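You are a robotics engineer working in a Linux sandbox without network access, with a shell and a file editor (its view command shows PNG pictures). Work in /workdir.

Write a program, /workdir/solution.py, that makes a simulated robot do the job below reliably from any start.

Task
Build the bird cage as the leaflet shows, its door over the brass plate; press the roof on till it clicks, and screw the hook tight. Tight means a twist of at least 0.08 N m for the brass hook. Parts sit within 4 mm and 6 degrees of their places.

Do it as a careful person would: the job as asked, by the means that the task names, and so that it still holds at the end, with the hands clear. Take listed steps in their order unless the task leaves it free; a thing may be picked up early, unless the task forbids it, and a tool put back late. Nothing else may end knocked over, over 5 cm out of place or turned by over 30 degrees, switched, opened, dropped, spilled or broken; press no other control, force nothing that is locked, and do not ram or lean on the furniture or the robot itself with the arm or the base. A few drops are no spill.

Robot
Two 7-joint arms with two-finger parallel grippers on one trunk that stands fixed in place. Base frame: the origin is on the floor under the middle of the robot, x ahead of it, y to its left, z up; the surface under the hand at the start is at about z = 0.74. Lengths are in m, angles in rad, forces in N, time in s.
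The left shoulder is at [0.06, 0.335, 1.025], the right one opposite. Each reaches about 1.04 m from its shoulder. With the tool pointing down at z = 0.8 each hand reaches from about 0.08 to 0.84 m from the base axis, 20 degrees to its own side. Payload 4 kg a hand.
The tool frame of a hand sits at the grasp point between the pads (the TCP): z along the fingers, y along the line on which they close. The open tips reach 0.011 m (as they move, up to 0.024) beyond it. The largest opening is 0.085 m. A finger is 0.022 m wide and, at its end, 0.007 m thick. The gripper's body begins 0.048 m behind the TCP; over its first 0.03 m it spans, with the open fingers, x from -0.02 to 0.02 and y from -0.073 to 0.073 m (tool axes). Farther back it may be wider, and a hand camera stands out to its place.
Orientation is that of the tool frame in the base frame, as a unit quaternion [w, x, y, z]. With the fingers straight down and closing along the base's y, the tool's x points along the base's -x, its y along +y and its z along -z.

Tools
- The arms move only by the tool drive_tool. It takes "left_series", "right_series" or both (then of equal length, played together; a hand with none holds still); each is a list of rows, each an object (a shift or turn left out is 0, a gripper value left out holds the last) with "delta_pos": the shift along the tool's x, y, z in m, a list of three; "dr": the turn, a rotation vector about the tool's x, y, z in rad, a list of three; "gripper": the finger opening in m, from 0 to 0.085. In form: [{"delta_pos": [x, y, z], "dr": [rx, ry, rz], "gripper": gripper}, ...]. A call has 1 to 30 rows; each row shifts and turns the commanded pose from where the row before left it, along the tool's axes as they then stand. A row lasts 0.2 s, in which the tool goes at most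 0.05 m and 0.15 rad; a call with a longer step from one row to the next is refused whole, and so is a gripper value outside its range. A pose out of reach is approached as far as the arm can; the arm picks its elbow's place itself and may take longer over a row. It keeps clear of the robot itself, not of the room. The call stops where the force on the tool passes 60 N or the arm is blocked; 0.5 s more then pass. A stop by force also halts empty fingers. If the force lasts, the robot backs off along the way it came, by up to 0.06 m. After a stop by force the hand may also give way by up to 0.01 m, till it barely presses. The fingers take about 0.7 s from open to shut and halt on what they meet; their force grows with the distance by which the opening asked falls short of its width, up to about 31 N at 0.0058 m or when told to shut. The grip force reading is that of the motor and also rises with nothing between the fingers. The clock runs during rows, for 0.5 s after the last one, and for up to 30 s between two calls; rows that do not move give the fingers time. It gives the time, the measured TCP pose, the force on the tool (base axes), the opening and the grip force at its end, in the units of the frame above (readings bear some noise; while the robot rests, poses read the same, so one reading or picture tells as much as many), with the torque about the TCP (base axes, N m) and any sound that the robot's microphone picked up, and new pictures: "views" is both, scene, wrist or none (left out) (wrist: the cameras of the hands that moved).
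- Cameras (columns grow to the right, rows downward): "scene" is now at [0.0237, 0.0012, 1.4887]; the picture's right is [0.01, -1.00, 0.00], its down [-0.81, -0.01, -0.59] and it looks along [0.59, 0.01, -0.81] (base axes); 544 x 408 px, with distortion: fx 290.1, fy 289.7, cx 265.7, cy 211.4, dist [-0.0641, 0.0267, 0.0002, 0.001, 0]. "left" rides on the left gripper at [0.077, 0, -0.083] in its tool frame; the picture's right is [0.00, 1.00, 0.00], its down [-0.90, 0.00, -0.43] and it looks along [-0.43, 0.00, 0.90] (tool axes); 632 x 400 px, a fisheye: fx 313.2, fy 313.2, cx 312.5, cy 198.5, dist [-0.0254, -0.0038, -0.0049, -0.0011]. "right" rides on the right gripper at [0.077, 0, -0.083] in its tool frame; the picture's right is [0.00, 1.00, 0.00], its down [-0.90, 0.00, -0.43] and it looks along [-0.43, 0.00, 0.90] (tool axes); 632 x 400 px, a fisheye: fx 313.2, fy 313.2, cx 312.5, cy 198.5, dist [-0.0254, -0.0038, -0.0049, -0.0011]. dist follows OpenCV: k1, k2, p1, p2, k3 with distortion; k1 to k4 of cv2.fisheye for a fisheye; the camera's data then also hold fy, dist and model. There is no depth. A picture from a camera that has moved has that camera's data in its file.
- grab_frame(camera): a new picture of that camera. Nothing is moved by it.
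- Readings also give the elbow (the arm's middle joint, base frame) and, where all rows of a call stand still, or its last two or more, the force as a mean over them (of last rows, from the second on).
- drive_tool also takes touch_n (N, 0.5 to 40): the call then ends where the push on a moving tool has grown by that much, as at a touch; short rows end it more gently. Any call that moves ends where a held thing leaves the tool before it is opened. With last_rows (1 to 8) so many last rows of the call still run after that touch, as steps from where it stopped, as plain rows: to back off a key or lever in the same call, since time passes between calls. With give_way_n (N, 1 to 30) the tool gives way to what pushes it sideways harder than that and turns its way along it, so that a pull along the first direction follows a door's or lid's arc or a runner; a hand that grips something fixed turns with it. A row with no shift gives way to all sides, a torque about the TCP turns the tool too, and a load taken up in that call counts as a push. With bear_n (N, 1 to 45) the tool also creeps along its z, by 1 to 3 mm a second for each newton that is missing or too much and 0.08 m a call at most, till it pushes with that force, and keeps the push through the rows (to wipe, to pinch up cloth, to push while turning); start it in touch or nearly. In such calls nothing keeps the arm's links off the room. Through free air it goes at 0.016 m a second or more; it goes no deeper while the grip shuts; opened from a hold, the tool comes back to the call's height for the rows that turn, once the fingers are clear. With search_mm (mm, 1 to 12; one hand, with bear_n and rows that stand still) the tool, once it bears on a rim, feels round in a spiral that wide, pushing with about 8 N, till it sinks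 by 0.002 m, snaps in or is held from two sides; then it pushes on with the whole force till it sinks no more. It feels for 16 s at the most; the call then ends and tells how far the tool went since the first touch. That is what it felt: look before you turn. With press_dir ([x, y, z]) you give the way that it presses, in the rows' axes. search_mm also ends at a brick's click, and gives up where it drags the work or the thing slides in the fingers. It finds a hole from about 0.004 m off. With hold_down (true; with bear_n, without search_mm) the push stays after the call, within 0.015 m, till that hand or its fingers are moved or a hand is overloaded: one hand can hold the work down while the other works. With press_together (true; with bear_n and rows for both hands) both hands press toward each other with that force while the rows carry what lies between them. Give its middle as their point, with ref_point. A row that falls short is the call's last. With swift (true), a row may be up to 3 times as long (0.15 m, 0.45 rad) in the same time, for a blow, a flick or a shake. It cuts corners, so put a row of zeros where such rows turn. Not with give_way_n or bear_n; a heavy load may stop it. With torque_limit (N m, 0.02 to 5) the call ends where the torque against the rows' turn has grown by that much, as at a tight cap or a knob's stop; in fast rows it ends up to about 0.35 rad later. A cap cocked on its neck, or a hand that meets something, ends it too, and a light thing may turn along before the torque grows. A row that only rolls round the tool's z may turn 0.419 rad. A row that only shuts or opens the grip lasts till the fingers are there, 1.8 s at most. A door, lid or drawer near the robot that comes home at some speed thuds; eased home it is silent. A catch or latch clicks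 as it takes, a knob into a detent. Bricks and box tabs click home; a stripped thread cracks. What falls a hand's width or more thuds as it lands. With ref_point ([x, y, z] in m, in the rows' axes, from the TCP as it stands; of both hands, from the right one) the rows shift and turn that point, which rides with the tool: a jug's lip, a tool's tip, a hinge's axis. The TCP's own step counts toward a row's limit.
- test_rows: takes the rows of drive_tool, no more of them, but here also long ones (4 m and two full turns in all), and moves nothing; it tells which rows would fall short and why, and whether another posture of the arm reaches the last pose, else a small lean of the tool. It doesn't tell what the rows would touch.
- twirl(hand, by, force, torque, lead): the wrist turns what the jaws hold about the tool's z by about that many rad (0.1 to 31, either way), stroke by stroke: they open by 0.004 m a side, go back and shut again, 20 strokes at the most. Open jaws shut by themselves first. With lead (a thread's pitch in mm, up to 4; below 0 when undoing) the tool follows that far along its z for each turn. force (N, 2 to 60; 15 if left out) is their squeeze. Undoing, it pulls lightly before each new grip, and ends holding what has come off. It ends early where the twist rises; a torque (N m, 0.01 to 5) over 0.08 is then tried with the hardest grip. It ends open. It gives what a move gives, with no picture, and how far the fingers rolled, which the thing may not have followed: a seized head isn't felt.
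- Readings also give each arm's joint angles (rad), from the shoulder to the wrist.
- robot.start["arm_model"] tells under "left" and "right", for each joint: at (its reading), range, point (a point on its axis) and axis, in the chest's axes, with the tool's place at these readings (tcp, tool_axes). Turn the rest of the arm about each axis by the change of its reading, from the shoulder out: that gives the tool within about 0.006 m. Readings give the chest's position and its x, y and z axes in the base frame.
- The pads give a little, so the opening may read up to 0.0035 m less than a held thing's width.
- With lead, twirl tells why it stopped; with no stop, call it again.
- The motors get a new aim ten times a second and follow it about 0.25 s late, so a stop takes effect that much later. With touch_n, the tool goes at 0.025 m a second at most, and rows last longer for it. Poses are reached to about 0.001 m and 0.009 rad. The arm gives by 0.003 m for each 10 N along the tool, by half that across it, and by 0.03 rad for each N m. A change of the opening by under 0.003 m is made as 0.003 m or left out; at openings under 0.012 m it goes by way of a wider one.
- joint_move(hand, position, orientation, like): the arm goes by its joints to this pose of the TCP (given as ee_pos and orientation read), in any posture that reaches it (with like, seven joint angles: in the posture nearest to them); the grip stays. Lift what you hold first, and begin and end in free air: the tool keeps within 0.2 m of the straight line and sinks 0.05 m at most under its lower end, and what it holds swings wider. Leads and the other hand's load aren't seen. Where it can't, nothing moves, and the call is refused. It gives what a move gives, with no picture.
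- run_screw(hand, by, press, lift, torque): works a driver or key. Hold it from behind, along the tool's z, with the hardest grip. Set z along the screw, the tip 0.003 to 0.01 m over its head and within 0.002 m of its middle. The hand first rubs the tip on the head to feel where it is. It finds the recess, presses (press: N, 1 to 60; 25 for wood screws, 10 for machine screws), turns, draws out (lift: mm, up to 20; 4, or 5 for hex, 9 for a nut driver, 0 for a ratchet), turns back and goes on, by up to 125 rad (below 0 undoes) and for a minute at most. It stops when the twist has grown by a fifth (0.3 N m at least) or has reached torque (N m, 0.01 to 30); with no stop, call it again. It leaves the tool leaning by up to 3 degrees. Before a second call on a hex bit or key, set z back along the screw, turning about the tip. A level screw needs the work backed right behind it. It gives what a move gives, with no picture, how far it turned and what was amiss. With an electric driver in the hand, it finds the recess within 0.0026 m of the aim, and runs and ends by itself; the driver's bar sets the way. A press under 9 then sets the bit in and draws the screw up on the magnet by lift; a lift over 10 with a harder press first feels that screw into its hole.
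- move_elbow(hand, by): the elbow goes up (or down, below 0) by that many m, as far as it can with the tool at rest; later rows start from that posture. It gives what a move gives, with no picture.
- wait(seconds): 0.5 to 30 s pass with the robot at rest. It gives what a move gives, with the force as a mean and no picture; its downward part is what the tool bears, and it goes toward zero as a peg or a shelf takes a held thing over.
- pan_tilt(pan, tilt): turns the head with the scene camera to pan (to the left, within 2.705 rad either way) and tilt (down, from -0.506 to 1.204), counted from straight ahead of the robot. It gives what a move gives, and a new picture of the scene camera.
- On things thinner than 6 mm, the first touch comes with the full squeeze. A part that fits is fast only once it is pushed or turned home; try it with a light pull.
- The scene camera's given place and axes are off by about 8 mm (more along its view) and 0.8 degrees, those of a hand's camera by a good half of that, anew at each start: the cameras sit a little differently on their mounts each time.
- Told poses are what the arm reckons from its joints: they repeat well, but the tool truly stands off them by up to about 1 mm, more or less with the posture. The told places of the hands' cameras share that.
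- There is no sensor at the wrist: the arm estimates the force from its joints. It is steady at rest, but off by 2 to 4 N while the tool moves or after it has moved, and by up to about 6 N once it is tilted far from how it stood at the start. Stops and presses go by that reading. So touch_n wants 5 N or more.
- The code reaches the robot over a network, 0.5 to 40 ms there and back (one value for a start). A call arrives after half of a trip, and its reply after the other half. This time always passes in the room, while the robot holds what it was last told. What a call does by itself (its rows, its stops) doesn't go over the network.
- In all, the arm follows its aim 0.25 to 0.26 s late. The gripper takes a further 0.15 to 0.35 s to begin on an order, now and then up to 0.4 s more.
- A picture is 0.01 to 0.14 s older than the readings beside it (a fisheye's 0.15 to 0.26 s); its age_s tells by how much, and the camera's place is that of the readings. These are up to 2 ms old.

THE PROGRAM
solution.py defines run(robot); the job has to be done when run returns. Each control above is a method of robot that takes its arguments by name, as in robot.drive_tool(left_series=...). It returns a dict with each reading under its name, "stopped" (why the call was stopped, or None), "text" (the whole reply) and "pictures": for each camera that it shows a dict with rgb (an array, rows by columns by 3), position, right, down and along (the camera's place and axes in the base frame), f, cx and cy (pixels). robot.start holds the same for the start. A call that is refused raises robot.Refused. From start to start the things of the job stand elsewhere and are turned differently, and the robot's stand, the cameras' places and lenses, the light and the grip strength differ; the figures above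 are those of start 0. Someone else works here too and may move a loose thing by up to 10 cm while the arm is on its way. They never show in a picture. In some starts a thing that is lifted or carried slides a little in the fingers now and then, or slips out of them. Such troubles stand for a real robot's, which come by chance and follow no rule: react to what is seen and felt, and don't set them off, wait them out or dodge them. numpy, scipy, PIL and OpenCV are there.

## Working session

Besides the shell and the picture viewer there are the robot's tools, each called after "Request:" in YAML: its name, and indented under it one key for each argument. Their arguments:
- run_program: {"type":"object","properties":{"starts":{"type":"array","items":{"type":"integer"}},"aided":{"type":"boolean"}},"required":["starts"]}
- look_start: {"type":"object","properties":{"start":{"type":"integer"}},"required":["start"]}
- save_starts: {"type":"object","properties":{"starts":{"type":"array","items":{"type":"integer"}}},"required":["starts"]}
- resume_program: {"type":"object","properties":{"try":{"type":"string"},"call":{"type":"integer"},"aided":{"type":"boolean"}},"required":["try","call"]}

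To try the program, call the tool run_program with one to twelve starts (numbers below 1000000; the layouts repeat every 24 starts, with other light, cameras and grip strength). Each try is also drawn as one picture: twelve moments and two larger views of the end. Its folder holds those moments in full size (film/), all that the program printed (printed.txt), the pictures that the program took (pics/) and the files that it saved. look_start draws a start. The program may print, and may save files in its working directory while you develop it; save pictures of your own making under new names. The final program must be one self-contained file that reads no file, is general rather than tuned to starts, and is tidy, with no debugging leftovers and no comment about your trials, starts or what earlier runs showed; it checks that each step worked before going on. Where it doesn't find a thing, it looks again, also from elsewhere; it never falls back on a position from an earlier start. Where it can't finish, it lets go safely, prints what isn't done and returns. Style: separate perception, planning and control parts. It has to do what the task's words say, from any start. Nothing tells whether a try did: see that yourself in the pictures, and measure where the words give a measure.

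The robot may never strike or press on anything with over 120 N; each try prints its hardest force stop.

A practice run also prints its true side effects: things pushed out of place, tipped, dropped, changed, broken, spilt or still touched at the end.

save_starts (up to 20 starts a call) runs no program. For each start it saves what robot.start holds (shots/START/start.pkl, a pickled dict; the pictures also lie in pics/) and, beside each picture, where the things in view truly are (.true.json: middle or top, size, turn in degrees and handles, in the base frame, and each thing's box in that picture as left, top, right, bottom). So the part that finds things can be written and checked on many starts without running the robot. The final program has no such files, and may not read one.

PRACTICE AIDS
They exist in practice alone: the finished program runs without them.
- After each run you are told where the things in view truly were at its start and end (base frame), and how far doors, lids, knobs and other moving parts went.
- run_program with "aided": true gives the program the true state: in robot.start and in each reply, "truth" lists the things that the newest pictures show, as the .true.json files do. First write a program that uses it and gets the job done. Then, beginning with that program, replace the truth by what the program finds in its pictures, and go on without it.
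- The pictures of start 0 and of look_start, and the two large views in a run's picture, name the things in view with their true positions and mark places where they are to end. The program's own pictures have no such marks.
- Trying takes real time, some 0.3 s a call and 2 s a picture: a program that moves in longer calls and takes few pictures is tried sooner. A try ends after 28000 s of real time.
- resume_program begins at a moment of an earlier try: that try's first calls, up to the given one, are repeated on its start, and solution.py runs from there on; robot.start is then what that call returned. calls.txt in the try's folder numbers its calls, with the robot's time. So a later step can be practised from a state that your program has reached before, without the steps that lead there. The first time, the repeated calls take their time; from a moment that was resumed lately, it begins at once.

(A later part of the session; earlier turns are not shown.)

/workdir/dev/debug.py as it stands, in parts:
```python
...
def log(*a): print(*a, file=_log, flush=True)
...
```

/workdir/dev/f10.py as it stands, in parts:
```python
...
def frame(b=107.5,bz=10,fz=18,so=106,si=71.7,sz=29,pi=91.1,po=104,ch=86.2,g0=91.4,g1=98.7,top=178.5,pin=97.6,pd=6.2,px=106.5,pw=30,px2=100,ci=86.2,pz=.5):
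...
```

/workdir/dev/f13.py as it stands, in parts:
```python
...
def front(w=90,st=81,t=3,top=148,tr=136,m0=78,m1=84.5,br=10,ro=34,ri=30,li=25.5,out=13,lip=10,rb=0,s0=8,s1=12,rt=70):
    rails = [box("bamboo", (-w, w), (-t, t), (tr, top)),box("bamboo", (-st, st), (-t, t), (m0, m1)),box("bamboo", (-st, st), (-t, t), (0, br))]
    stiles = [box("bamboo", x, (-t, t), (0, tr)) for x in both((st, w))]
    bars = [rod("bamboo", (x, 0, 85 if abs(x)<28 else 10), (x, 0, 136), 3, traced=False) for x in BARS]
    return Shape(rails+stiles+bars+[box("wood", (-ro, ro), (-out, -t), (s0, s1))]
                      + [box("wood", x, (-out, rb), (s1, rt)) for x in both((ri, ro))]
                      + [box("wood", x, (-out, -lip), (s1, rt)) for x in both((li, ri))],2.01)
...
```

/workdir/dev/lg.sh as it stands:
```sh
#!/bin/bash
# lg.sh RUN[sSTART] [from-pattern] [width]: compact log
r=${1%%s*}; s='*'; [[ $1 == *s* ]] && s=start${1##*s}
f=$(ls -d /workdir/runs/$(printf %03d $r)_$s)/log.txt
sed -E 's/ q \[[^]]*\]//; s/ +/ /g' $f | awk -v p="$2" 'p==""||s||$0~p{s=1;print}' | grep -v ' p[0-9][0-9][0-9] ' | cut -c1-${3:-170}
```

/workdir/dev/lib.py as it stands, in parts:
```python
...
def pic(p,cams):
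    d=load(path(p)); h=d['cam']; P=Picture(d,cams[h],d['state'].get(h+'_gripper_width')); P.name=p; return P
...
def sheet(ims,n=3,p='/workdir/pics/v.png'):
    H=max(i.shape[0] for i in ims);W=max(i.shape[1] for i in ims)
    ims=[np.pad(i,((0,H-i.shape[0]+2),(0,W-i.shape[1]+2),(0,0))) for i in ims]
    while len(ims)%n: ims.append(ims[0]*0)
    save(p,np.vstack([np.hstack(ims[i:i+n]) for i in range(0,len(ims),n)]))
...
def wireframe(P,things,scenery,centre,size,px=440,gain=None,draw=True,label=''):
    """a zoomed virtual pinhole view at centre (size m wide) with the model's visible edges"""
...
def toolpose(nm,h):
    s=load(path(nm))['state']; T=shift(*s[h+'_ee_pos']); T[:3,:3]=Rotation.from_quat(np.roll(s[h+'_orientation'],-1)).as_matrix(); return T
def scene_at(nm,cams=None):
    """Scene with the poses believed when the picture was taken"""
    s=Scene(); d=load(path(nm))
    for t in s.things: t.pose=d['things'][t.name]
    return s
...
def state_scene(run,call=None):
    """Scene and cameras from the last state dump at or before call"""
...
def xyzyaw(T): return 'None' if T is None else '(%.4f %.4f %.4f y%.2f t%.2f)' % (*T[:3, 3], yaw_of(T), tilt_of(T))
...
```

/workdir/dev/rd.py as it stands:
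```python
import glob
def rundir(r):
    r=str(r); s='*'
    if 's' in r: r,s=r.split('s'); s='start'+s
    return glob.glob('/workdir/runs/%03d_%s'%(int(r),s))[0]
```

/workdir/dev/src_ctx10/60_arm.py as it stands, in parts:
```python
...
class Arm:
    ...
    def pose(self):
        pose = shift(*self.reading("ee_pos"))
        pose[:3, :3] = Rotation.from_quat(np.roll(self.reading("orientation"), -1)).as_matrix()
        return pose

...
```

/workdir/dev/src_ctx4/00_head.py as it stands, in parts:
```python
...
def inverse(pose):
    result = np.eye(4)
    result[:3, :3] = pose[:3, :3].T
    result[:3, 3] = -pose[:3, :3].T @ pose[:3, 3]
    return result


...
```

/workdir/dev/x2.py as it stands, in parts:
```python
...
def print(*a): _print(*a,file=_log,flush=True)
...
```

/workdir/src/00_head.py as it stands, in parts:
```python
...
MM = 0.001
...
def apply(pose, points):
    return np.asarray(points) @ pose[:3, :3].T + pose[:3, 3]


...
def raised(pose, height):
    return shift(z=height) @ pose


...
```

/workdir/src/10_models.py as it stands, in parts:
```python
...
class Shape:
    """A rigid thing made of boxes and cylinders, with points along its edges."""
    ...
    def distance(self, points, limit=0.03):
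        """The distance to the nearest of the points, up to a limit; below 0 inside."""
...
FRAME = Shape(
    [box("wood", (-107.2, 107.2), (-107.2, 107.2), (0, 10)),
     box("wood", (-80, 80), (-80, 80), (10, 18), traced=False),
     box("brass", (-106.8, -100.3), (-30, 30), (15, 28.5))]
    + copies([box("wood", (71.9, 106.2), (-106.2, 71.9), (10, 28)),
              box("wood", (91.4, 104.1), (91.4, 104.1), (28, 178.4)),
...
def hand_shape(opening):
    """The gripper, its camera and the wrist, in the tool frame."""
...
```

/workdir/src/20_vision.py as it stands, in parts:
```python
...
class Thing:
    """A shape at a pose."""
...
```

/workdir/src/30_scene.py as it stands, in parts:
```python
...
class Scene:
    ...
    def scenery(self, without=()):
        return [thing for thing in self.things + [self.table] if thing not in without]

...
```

```bash
cd /workdir; ls runs/035_start10/f*.jpg | sed -n 1,50p | xargs -n1 basename | tr '\n' ' '; cat dev/ov.py; grep -n "p0[12][0-9]" runs/035_start10/log.txt | head -24
```

```text
f001_p003.jpg f002_p003.jpg f003_p009.jpg f004_p009.jpg f005_p009.jpg f006_p010.jpg f007_p011.jpg f008_p012.jpg f009_p014.jpg f010_p014.jpg f011_p016.jpg f012_p016.jpg f013_p018.jpg f014_p018.jpg f015_p018.jpg f016_p018.jpg f017_p018.jpg f018_p020.jpg f019_p020.jpg f020_p020.jpg f021_p020.jpg f022_p020.jpg f023_p022.jpg f024_p022.jpg f025_p022.jpg f026_p022.jpg f027_p022.jpg f028_p024.jpg f029_p024.jpg f030_p024.jpg f031_p024.jpg f032_p024.jpg f033_p026.jpg f034_p026.jpg f035_p026.jpg f036_p026.jpg f037_p026.jpg f038_p028.jpg f039_p028.jpg f040_p028.jpg f041_p028.jpg f042_p028.jpg f043_p030.jpg f044_p030.jpg f045_p030.jpg f046_p030.jpg f047_p030.jpg f048_p032.jpg f049_p032.jpg f050_p032.jpg """ov.py run n cols scale f1 f2 ...: overlays side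 by side"""
import sys,glob,cv2,numpy as np
from rd import rundir
r,cols,sc=rundir(sys.argv[1]),int(sys.argv[2]),float(sys.argv[3]); ims=[]
for f in sys.argv[4:]:
    k=None
    if ':' in f: f,k=f.split(':')
    p=glob.glob(f'{r}/f{int(f):03d}_*.jpg')[0]; a=cv2.imread(p); T=np.split(a,max(1,a.shape[0]//800)) if a.shape[0]%800==0 else [a]
    for t in (T if k is None else [T[int(k)]]):
        t=cv2.resize(t,(int(1264*sc),int(800*sc)),interpolation=cv2.INTER_AREA); cv2.putText(t,p.split('/')[-1],(4,16),0,.55,(0,255,255),1); ims.append(t)
while len(ims)%cols: ims.append(ims[0]*0)
cv2.imwrite('/workdir/pics/v.png',np.vstack([np.hstack(ims[i:i+cols]) for i in range(0,len(ims),cols)]))
51:  #47 p010 left run floor pan
54:  #50 p011 left run floor pan
62:  #56 p012 left carry_over floor pan
68:  #61 p013 left carry_over floor pan
69:  #63 p014 right carry_over floor pan
75:  #66 p015 left carry_over floor pan
76:  #68 p016 right carry_over floor pan
85:  #73 p017 left insert floor pan
86:  #75 p018 right insert floor pan
95:  #78 p019 left insert floor pan
96:  #80 p020 right insert floor pan
109:  #85 p021 left insert floor pan
110:  #87 p022 right insert floor pan
119:  #90 p023 left insert floor pan
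120:  #92 p024 right insert floor pan
133:  #97 p025 left insert floor pan
134:  #99 p026 right insert floor pan
143:  #102 p027 left insert floor pan
144:  #104 p028 right insert floor pan
157:  #109 p029 left insert floor pan
```

```bash
cd /workdir/dev; python3 ov.py 35s10 2 0.7 12 19
```

```text
(no output)
```

View /workdir/pics/v.png

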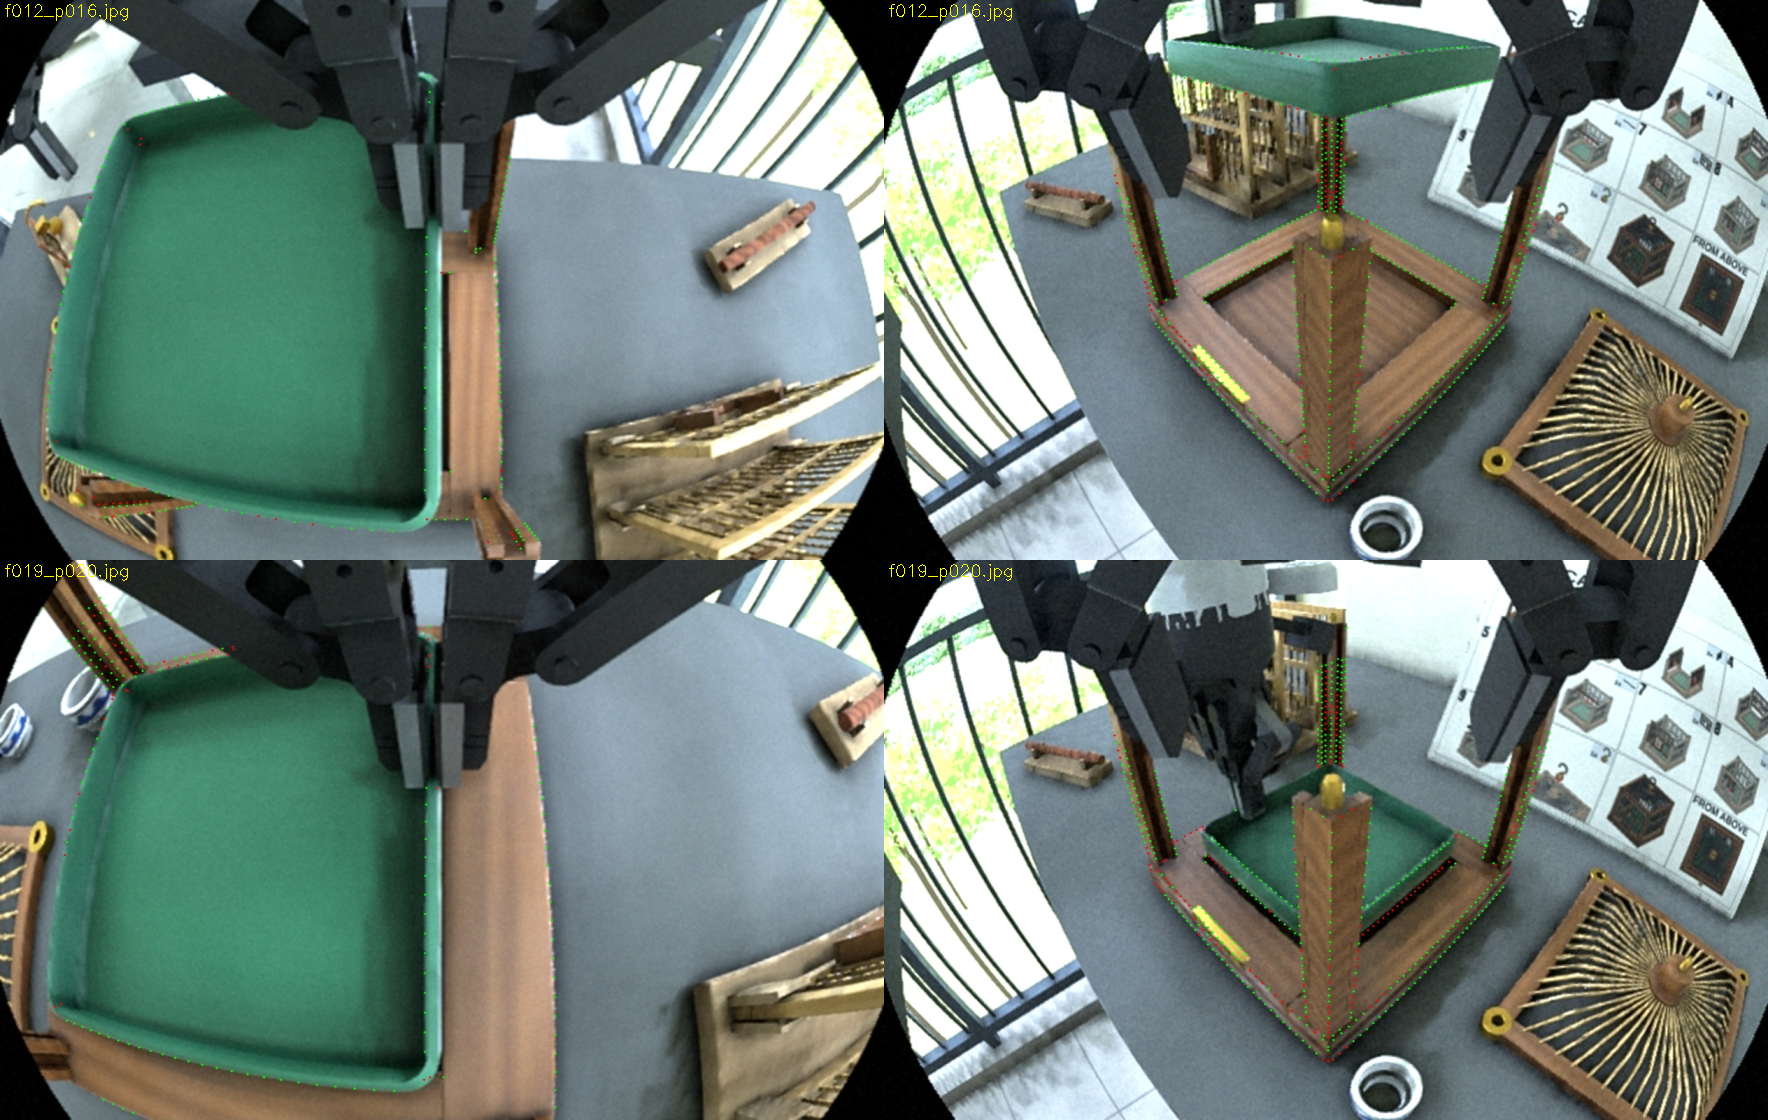

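```bash
cd /workdir/dev; cat > t4.py <<'E'
exec(open('/workdir/dev/lib.py').read())
s0,cams=state_scene('35s10',50)
ims=[]
for n in (19,21,23,25,27,29,31):
    s=scene_at('35s10/p%03d'%(n+1)); T=toolpose('35s10/p%03d'%n,'left'); H=hand_shape(0.003)
    out=[]
    for dz in (0,-.006,-.01,-.016):
        pts=apply(inverse(raised(T,dz))@s.frame.pose,Shape(FRAME.solids,1.5).cloud); pts=pts[pts[:,2]<-.03]
        d=np.array([Shape([so]).distance(pts) for so in H.solids]); out.append('%.1f(%d)'%(d.min()/MM,d.argmin()))
    print(n,xyzyaw(T),out)
for n in (20,28):
    s=scene_at('35s10/p%03d'%n); T=toolpose('35s10/p%03d'%n,'left'); P=pic('35s10/p%03d'%n,cams)
    hand=Thing('h',Shape([so._replace(traced=True) for so in hand_shape(0.003).solids]),T)
    c=apply(T,(0.06,0,-.11))
    ims+=[wireframe(P,[hand,s.frame],[hand,s.frame],c,.2,px=600,draw=d) for d in (False,True)]
sheet(ims,2)
for i,so in enumerate(H.solids[4:9]): print(i+4,(so.pose[:3,3]/MM).round(),(so.half/MM).round())
E
OMP_NUM_THREADS=1 python3 t4.py
```

```text
19 (0.5924 0.0505 0.8147 y0.14 t174.48) ['1.2(4)', '1.2(4)', '1.1(4)', '1.1(4)']
21 (0.5912 0.0502 0.8152 y0.14 t173.33) ['1.5(4)', '1.4(4)', '1.4(4)', '1.4(4)']
23 (0.5885 0.0521 0.8139 y1.42 t174.12) ['0.6(4)', '0.6(4)', '0.5(4)', '0.4(4)']
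25 (0.5871 0.0522 0.8148 y1.66 t173.51) ['0.4(4)', '0.3(4)', '0.3(4)', '0.2(4)']
27 (0.5851 0.0522 0.8149 y2.46 t173.98) ['1.3(4)', '1.2(4)', '1.1(4)', '1.0(4)']
29 (0.5831 0.0526 0.8138 y3.17 t173.48) ['0.9(4)', '0.7(4)', '0.6(4)', '0.5(4)']
31 (0.5802 0.0551 0.8146 y3.95 t174.53) ['-0.4(4)', '-0.5(4)', '-0.6(4)', '-0.7(4)']
4 [-47.   0. -98.] [11. 15. 20.]
5 [ 68.   0. -99.] [32. 15. 21.]
6 [  56.    0. -150.] [21. 47. 17.]
7 [ 0. -6.  5.] [11.  3. 19.]
8 [  0. -12.   4.] [10.  3. 16.]
```

View /workdir/pics/v.png

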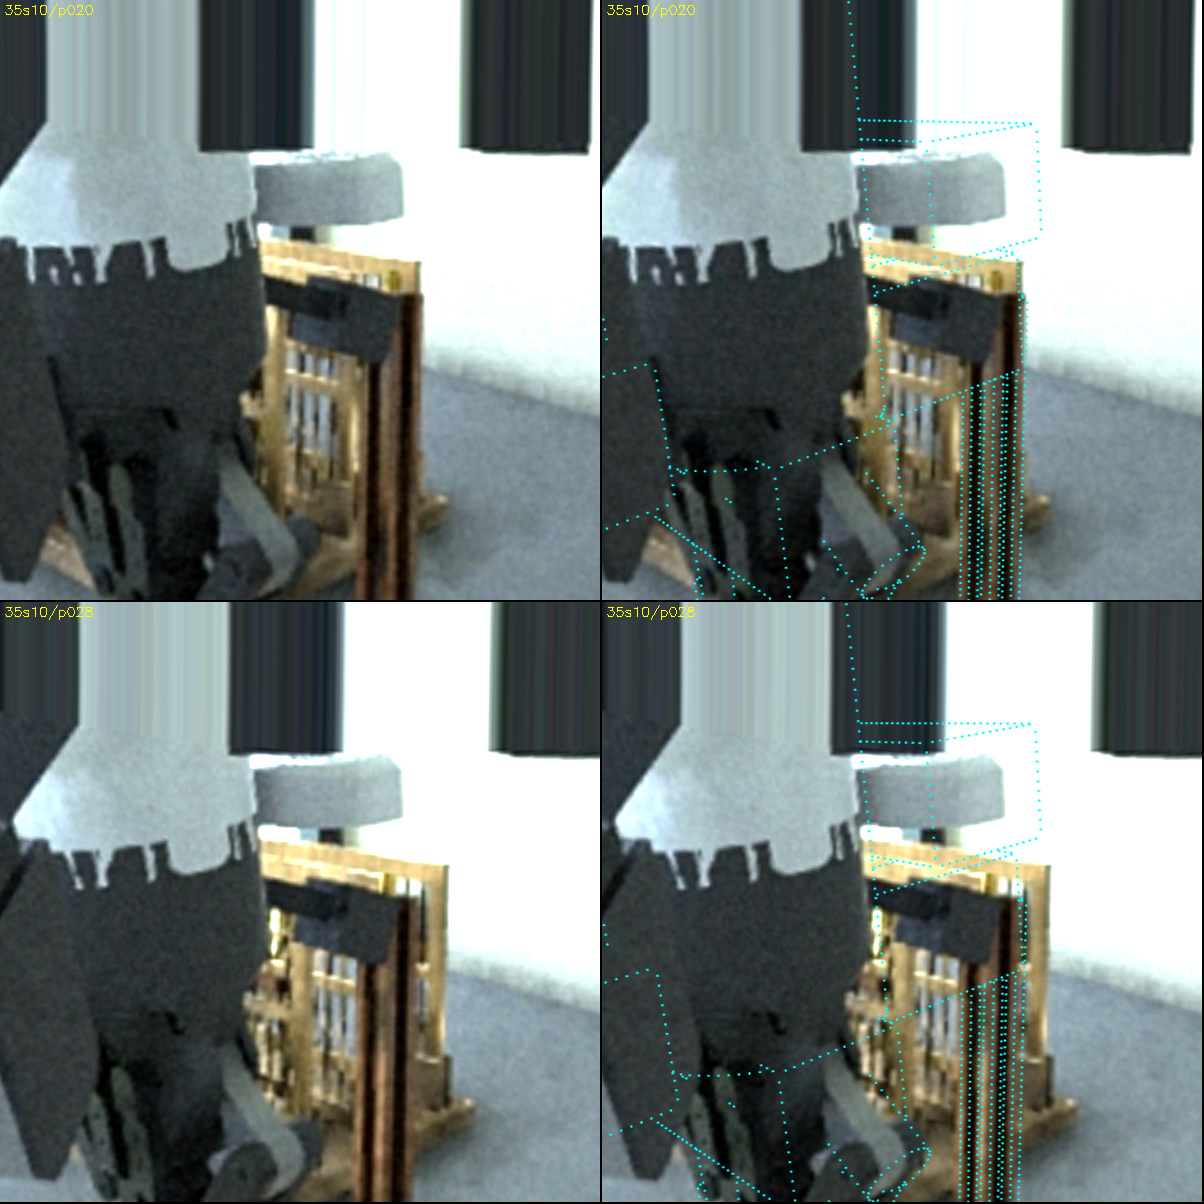

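```bash
cd /workdir; dev/lg.sh 35s10 '== run roof' 210 | grep -v "cage frame:0.../0... | cage" | head -58
```

```text
== run roof right cost 1.5 
 #1299 l drive 5 [0.4335, 0.1635, 0.9906] F [-1.1, 2.6, -2.1] [-0.29, -0.22, -0.06] w 0.0851 ey 0.38 t 2960.6
 #1300 l drive 1 [0.4342, 0.1629, 1.0302] F [-0.6, 3.7, -2.8] [-0.42, -0.12, 0.04] w 0.0851 ey 0.37 t 2961.5
 #1301 l joint 0 [0.3303, 0.3801, 1.1404] F [-1.9, 0.6, -0.6] [0.02, -0.15, 0.16] w 0.0851 ey 0.33 t 2970.3
 #1302 r drive 4 [0.4727, -0.0253, 1.0306] F [0.3, 0.9, -0.5] [-0.09, 0.15, -0.03] w 0.0216 ey -0.27 t 2971.8
 #1303 r joint 0 [0.6871, -0.2898, 1.0297] F [0.3, 1.2, -0.5] [-0.15, 0.1, 0.02] w 0.0216 ey -0.32 t 2979.6
 #1304 r drive 1 [0.6871, -0.2898, 1.0298] F [0.1, 1.2, -0.5] [-0.15, 0.09, 0.02] w 0.0595 ey -0.32 t 2980.9
 FIT roof:0.83 | roof [-0.7 -0.4 0. 0. 0. -0. ] n 304
 #1307 r drive 5 [0.6799, -0.2902, 0.853] F [-0.1, 1.0, 1.0] [-0.14, 0.01, -0.02] w 0.06 ey -0.31 t 2983.8
 FIT roof:0.68 | roof [ 0.4 -0.3 0. 0. 0. 0. ] n 399
 #1310 r drive 1 [0.6801, -0.2901, 0.8424] F [-0.3, 1.8, 1.6] [-0.14, -0.02, -0.06] w 0.0595 ey -0.31 t 2986.0
 #1311 r drive 9 {'touch_n': 9} [0.6874, -0.2905, 0.8033] F [0.4, 0.9, 0.8] [-0.03, 0.13, -0.03] w 0.0595 ey -0.31 t 2988.3
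 #1312 r drive 1 [0.6871, -0.2905, 0.8029] F [-0.1, 0.8, 0.9] [-0.05, 0.08, -0.03] w 0.028 ey -0.31 t 2989.6
== lift roof 
 #1313 r drive 13 [0.6862, -0.2908, 1.0077] F [1.5, 1.2, -1.2] [-0.09, 0.38, 0.01] w 0.028 ey -0.32 t 2992.7
== carry_over roof 
 FIT roof:0.69 | roof [ 0.5 -0.3 0.9 -0. -0.2 0. ] n 381
 FIT roof:0.67 | roof [ 0.5 -0.2 0.9 -0. -0.2 0. ] n 382
 FIT roof:0.68 | roof [ 1.7 -0.1 -5.9 -0. -0.2 0. ] n 380
 FIT roof:0.68 | roof [ 3. -0.1 -13.6 -0. -0.2 0. ] n 380
 HOLD [ 0.1 -0.4 0.4 0.1 -0.3 0.1] 1.5s
 #1316 l joint 0 [0.4704, 0.1239, 1.1202] F [0.3, 1.6, -0.3] [-0.01, 0.15, 0.01] w 0.0851 ey 0.34 t 3004.0
 #1317 l drive 3 [0.5057, 0.0885, 1.0855] F [-0.5, 1.6, -0.5] [0.07, -0.15, -0.14] w 0.0851 ey 0.33 t 3005.1
 #1318 r drive 12 [0.5979, -0.0087, 1.0077] F [1.7, 0.6, -0.2] [-0.1, 0.23, 0.12] w 0.028 ey -0.19 t 3008.0
 FIT roof:0.60/0.69 cage frame:0.39/0.81 | roof [ 1.8 -0.1 0.5 0.2 0. 0.1] cage frame [0. 0. 0. 0. 0. 0.] n 1035
 FIT roof:0.65/0.75 cage frame:0.44/0.81 | roof [2.2 0.2 0.9 0.2 0.1 0.1] cage frame [0. 0. 0. 0. 0. 0.] n 1051
 FIT roof:0.66/0.72 cage frame:0.42/0.82 | roof [ 3.5 0.2 -5.8 0.2 0.1 0.1] cage frame [0. 0. 0. 0. 0. 0.] n 1026
 FIT roof:0.66/0.74 cage frame:0.39/0.82 | roof [ 4.8 0.3 -13.6 0.2 0.1 0.1] cage frame [0. 0. 0. 0. 0. 0.] n 1046
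 HOLD [ 1.9 -0.5 0.9 0.3 -0.3 0.2] 9.1s
 BRING [-1.17 -1.23 0.1 -0.21 -0.15 0.05]
 #1323 r drive 4 {'touch_n': 9} [0.5969, -0.0105, 1.0075] F [0.3, 0.8, -1.8] [-0.2, 0.06, 0.1] w 0.028 ey -0.19 t 3020.5
 #1324 r drive 1 {'touch_n': 9} [0.5969, -0.0104, 1.0078] F [0.4, 0.8, -1.8] [-0.2, 0.07, 0.1] w 0.028 ey -0.19 t 3021.2
== insert roof 
 FIT roof:0.61/0.65 cage frame:0.42/0.83 | roof [-0.1 0.4 -0.4 -0. -0. 0. ] cage frame [0. 0. 0. 0. 0. 0.] n 996
 FIT roof:0.67/0.69 cage frame:0.39/0.87 | roof [ 0.5 0.7 0.1 -0.1 0.1 0. ] cage frame [0. 0. 0. 0. 0. 0.] n 1005
 FIT roof:0.67/0.68 cage frame:0.45/0.87 | roof [ 1.8 0.8 -6.5 -0.2 0.1 0. ] cage frame [0. 0. 0. 0. 0. 0.] n 1019
 FIT roof:0.66/0.68 cage frame:0.40/0.88 | roof [ 3.4 1. -14.1 -0.2 0.2 0. ] cage frame [0. 0. 0. 0. 0. 0.] n 1012
 HOLD [ 1.8 -0.1 0.5 0.3 -0.3 0.3] 9.1s
 BRING [ 0.56 -0.47 11.37 -0.17 -0.2 -0.11]
 #1329 r drive 5 {'touch_n': 9} [0.5971, -0.0105, 0.9961] F [-0.3, 0.3, 0.2] [-0.11, 0.05, 0.09] w 0.028 ey -0.19 t 3033.9
 FIT roof:0.77/0.59 cage frame:0.46/0.87 | roof [-0.5 -0.3 -0.1 0. 0.1 -0. ] cage frame [0. 0. 0. 0. 0. 0.] n 938
 HOLD [ 1.4 -0.5 0.3 0.3 -0.2 0.2] 3.5s
 BRING [ 1.12 -0.59 0.09 -0.19 -0.14 -0.13]
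 #1334 r drive 4 {'touch_n': 9} [0.5987, -0.0108, 0.9958] F [-0.4, 0.9, -0.3] [-0.18, 0.08, 0.1] w 0.028 ey -0.19 t 3040.8
 #1335 r drive 9 {'touch_n': 6} [0.5982, -0.0112, 0.9918] F [-0.3, 0.4, 1.2] [-0.19, 0.11, 0.09] w 0.028 ey -0.19 t 3042.8
 >> stopped in row 7 (right hand): the force on the tool changed by as much as was asked; the commanded pose now lies on the row's line, as far along as the tool got
 LOWERED False [-0.02 0.24 10.2 -0.18 -0.03 -0.01]
 #1336 r drive 1 [0.5982, -0.0111, 0.9962] F [0.6, 0.7, -0.4] [-0.14, 0.18, 0.02] w 0.028 ey -0.19 t 3043.5
 FIT roof:0.77/0.60 cage frame:0.44/0.78 | roof [-1. -0. -0.2 0.1 -0.2 -0.1] cage frame [0. 0. 0. 0. 0. 0.] n 934
 HOLD [ 0.3 -0.5 -0. 0.4 -0.5 0.3] 3.6s
 BRING [ 1.26 0.16 0.33 -0.22 -0.24 -0.04]
 #1341 r drive 4 {'touch_n': 9} [0.5993, -0.0108, 0.9957] F [0.8, 1.6, 0.5] [-0.21, 0.2, 0.02] w 0.028 ey -0.19 t 3050.4
 #1342 r drive 9 {'touch_n': 6} [0.5992, -0.011, 0.992] F [0.4, 0.7, 1.0] [-0.2, 0.06, 0.05] w 0.028 ey -0.19 t 3052.5
 >> stopped in row 8 (right hand): the force on the tool changed by as much as was asked; the commanded pose now lies on the row's line, as far along as the tool got
 LOWERED False [-0.37 0.46 10.57 0.02 0.32 -0.29]
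 #1343 r drive 1 [0.5991, -0.0109, 0.9956] F [0.3, 0.6, -0.7] [-0.14, 0.08, 0.0] w 0.028 ey -0.19 t 3053.2
 FIT roof:0.74/0.62 cage frame:0.42/0.84 | roof [ 0.3 0.1 0.1 0.3 -0.4 -0.1] cage frame [0. 0. 0. 0. 0. 0.] n 934
 FIT roof:0.78/0.64 cage frame:0.45/0.84 | roof [ 0.4 0.1 0.2 0.3 -0.5 -0.1] cage frame [0. 0. 0. 0. 0. 0.] n 961
```

```bash
cd /workdir; grep -n "p0[0-9][0-9] " runs/035_start0/log.txt | awk '$2+0==0' | sed -n 20,40p | cut -c1-60 | tr '\n' ';'; dev/lg.sh 35s0 'FALLEN.*grille rack' 200 | head -16; cd dev; cat > t5.py <<'E'
exec(open('/workdir/dev/lib.py').read())
import re
L=open(rundir('35s0')+'/log.txt').read()
n=[int(m[2]) for m in re.finditer(r'#(\d+) p(\d+)',L) if 114<int(m[1])<170]; print(n)
s,cams=state_scene('35s0',172); s=scene_at('35s0/p%03d'%n[-1])
c=apply(s.sides[0].pose,(0,0,.09))
sheet([wireframe(pic('35s0/p%03d'%k,cams),[s.sides[0],s.front],s.scenery(),c,.3,px=500,draw=k%2==0) for k in (n[1],n[3],n[5],n[7],n[-2],n[-1])],3)
print(xyzyaw(s.front.pose),xyzyaw(s.sides[0].pose))
E
OMP_NUM_THREADS=1 python3 t5.py
```

```text
101:  #79 p019 left check floor pan;102:  #81 p020 right check floor pan;113:  #89 p021 left run first side grille;121:  #92 p022 left run first side grille;140:  #101 p023 left again;142:  #104 p024 left again;146:  #109 p025 right again;148:  #112 p026 right again;160:  #117 p027 left about;164:  #122 p028 left about;169:  #128 p029 left about;174:  #134 p030 left about;180:  #141 p031 right about;184:  #146 p032 right about;189:  #152 p033 right about;194:  #158 p034 right about;202:  #165 p035 left run first side grille;205:  #168 p036 left run first side grille;218:  #179 p037 left again;220:  #182 p038 left again;224:  #187 p039 right again; FALLEN first side grille True [0.678, 0.21, 0.833] (0.6779 0.2097 0.7582 y-91.92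 t5.00) grille rack 28.9s
== drag (0.7467 0.2195 0.7400 y-91.81 t0.00)
 #318 l joint 0 [0.6622, 0.2219, 1.0293] F [-0.2, 2.2, 1.4] [-0.36, 0.02, 0.05] w 0.0853 ey 0.28 t 858.0
 #319 l drive 1 [0.6621, 0.2218, 1.0298] F [-0.1, 2.2, 1.5] [-0.35, 0.04, 0.05] w 0.03 ey 0.28 t 859.5
 FIT grille rack:0.83 | grille rack [-0.9 0.5 0. 0. 0. 0.1] n 534
 FIT front grille:0.70 | front grille [ 0.4 0.1 0. -0. 0. -0.1] n 43
 FIT second side grille:0.73 | second side grille [-0.3 -0.1 0. -0. 0. -0. ] n 261
 FIT back grille:0.90 | back grille [-0.1 0.1 0. -0. 0. -0. ] n 256
 FIT first side grille:0.41 | first side grille [ 0.2 -0.1 0. 0.3 0. -0. ] n 23
 FIT grille rack:0.86 | grille rack [ 0.3 1. 0. 0. 0. -0.2] n 44
 #322 l drive 2 [0.6624, 0.2217, 0.9576] F [0.8, 1.2, 2.7] [-0.31, 0.19, 0.02] w 0.03 ey 0.28 t 863.0
 FIT grille rack:0.81 | grille rack [ 0.3 0.4 0. 0. 0. -0.1] n 529
 FIT front grille:0.87 | front grille [ 0. 0.1 0. 0.1 0. -0.1] n 42
 FIT second side grille:0.80 | second side grille [-0. -0.1 0. 0. 0. -0. ] n 259
 FIT back grille:0.83 | back grille [-0.2 0.1 0. 0.1 0. -0. ] n 232
 FIT first side grille:0.42 | first side grille [ 1.1 -0.4 0. -0.1 0. -0.1] n 25
[27, 28, 29, 30, 31, 32, 33, 34, 35, 36]
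(0.6623 0.2221 0.7580 y-91.80 t1.74) (0.6867 0.2105 0.7577 y-91.51 t8.68)
```

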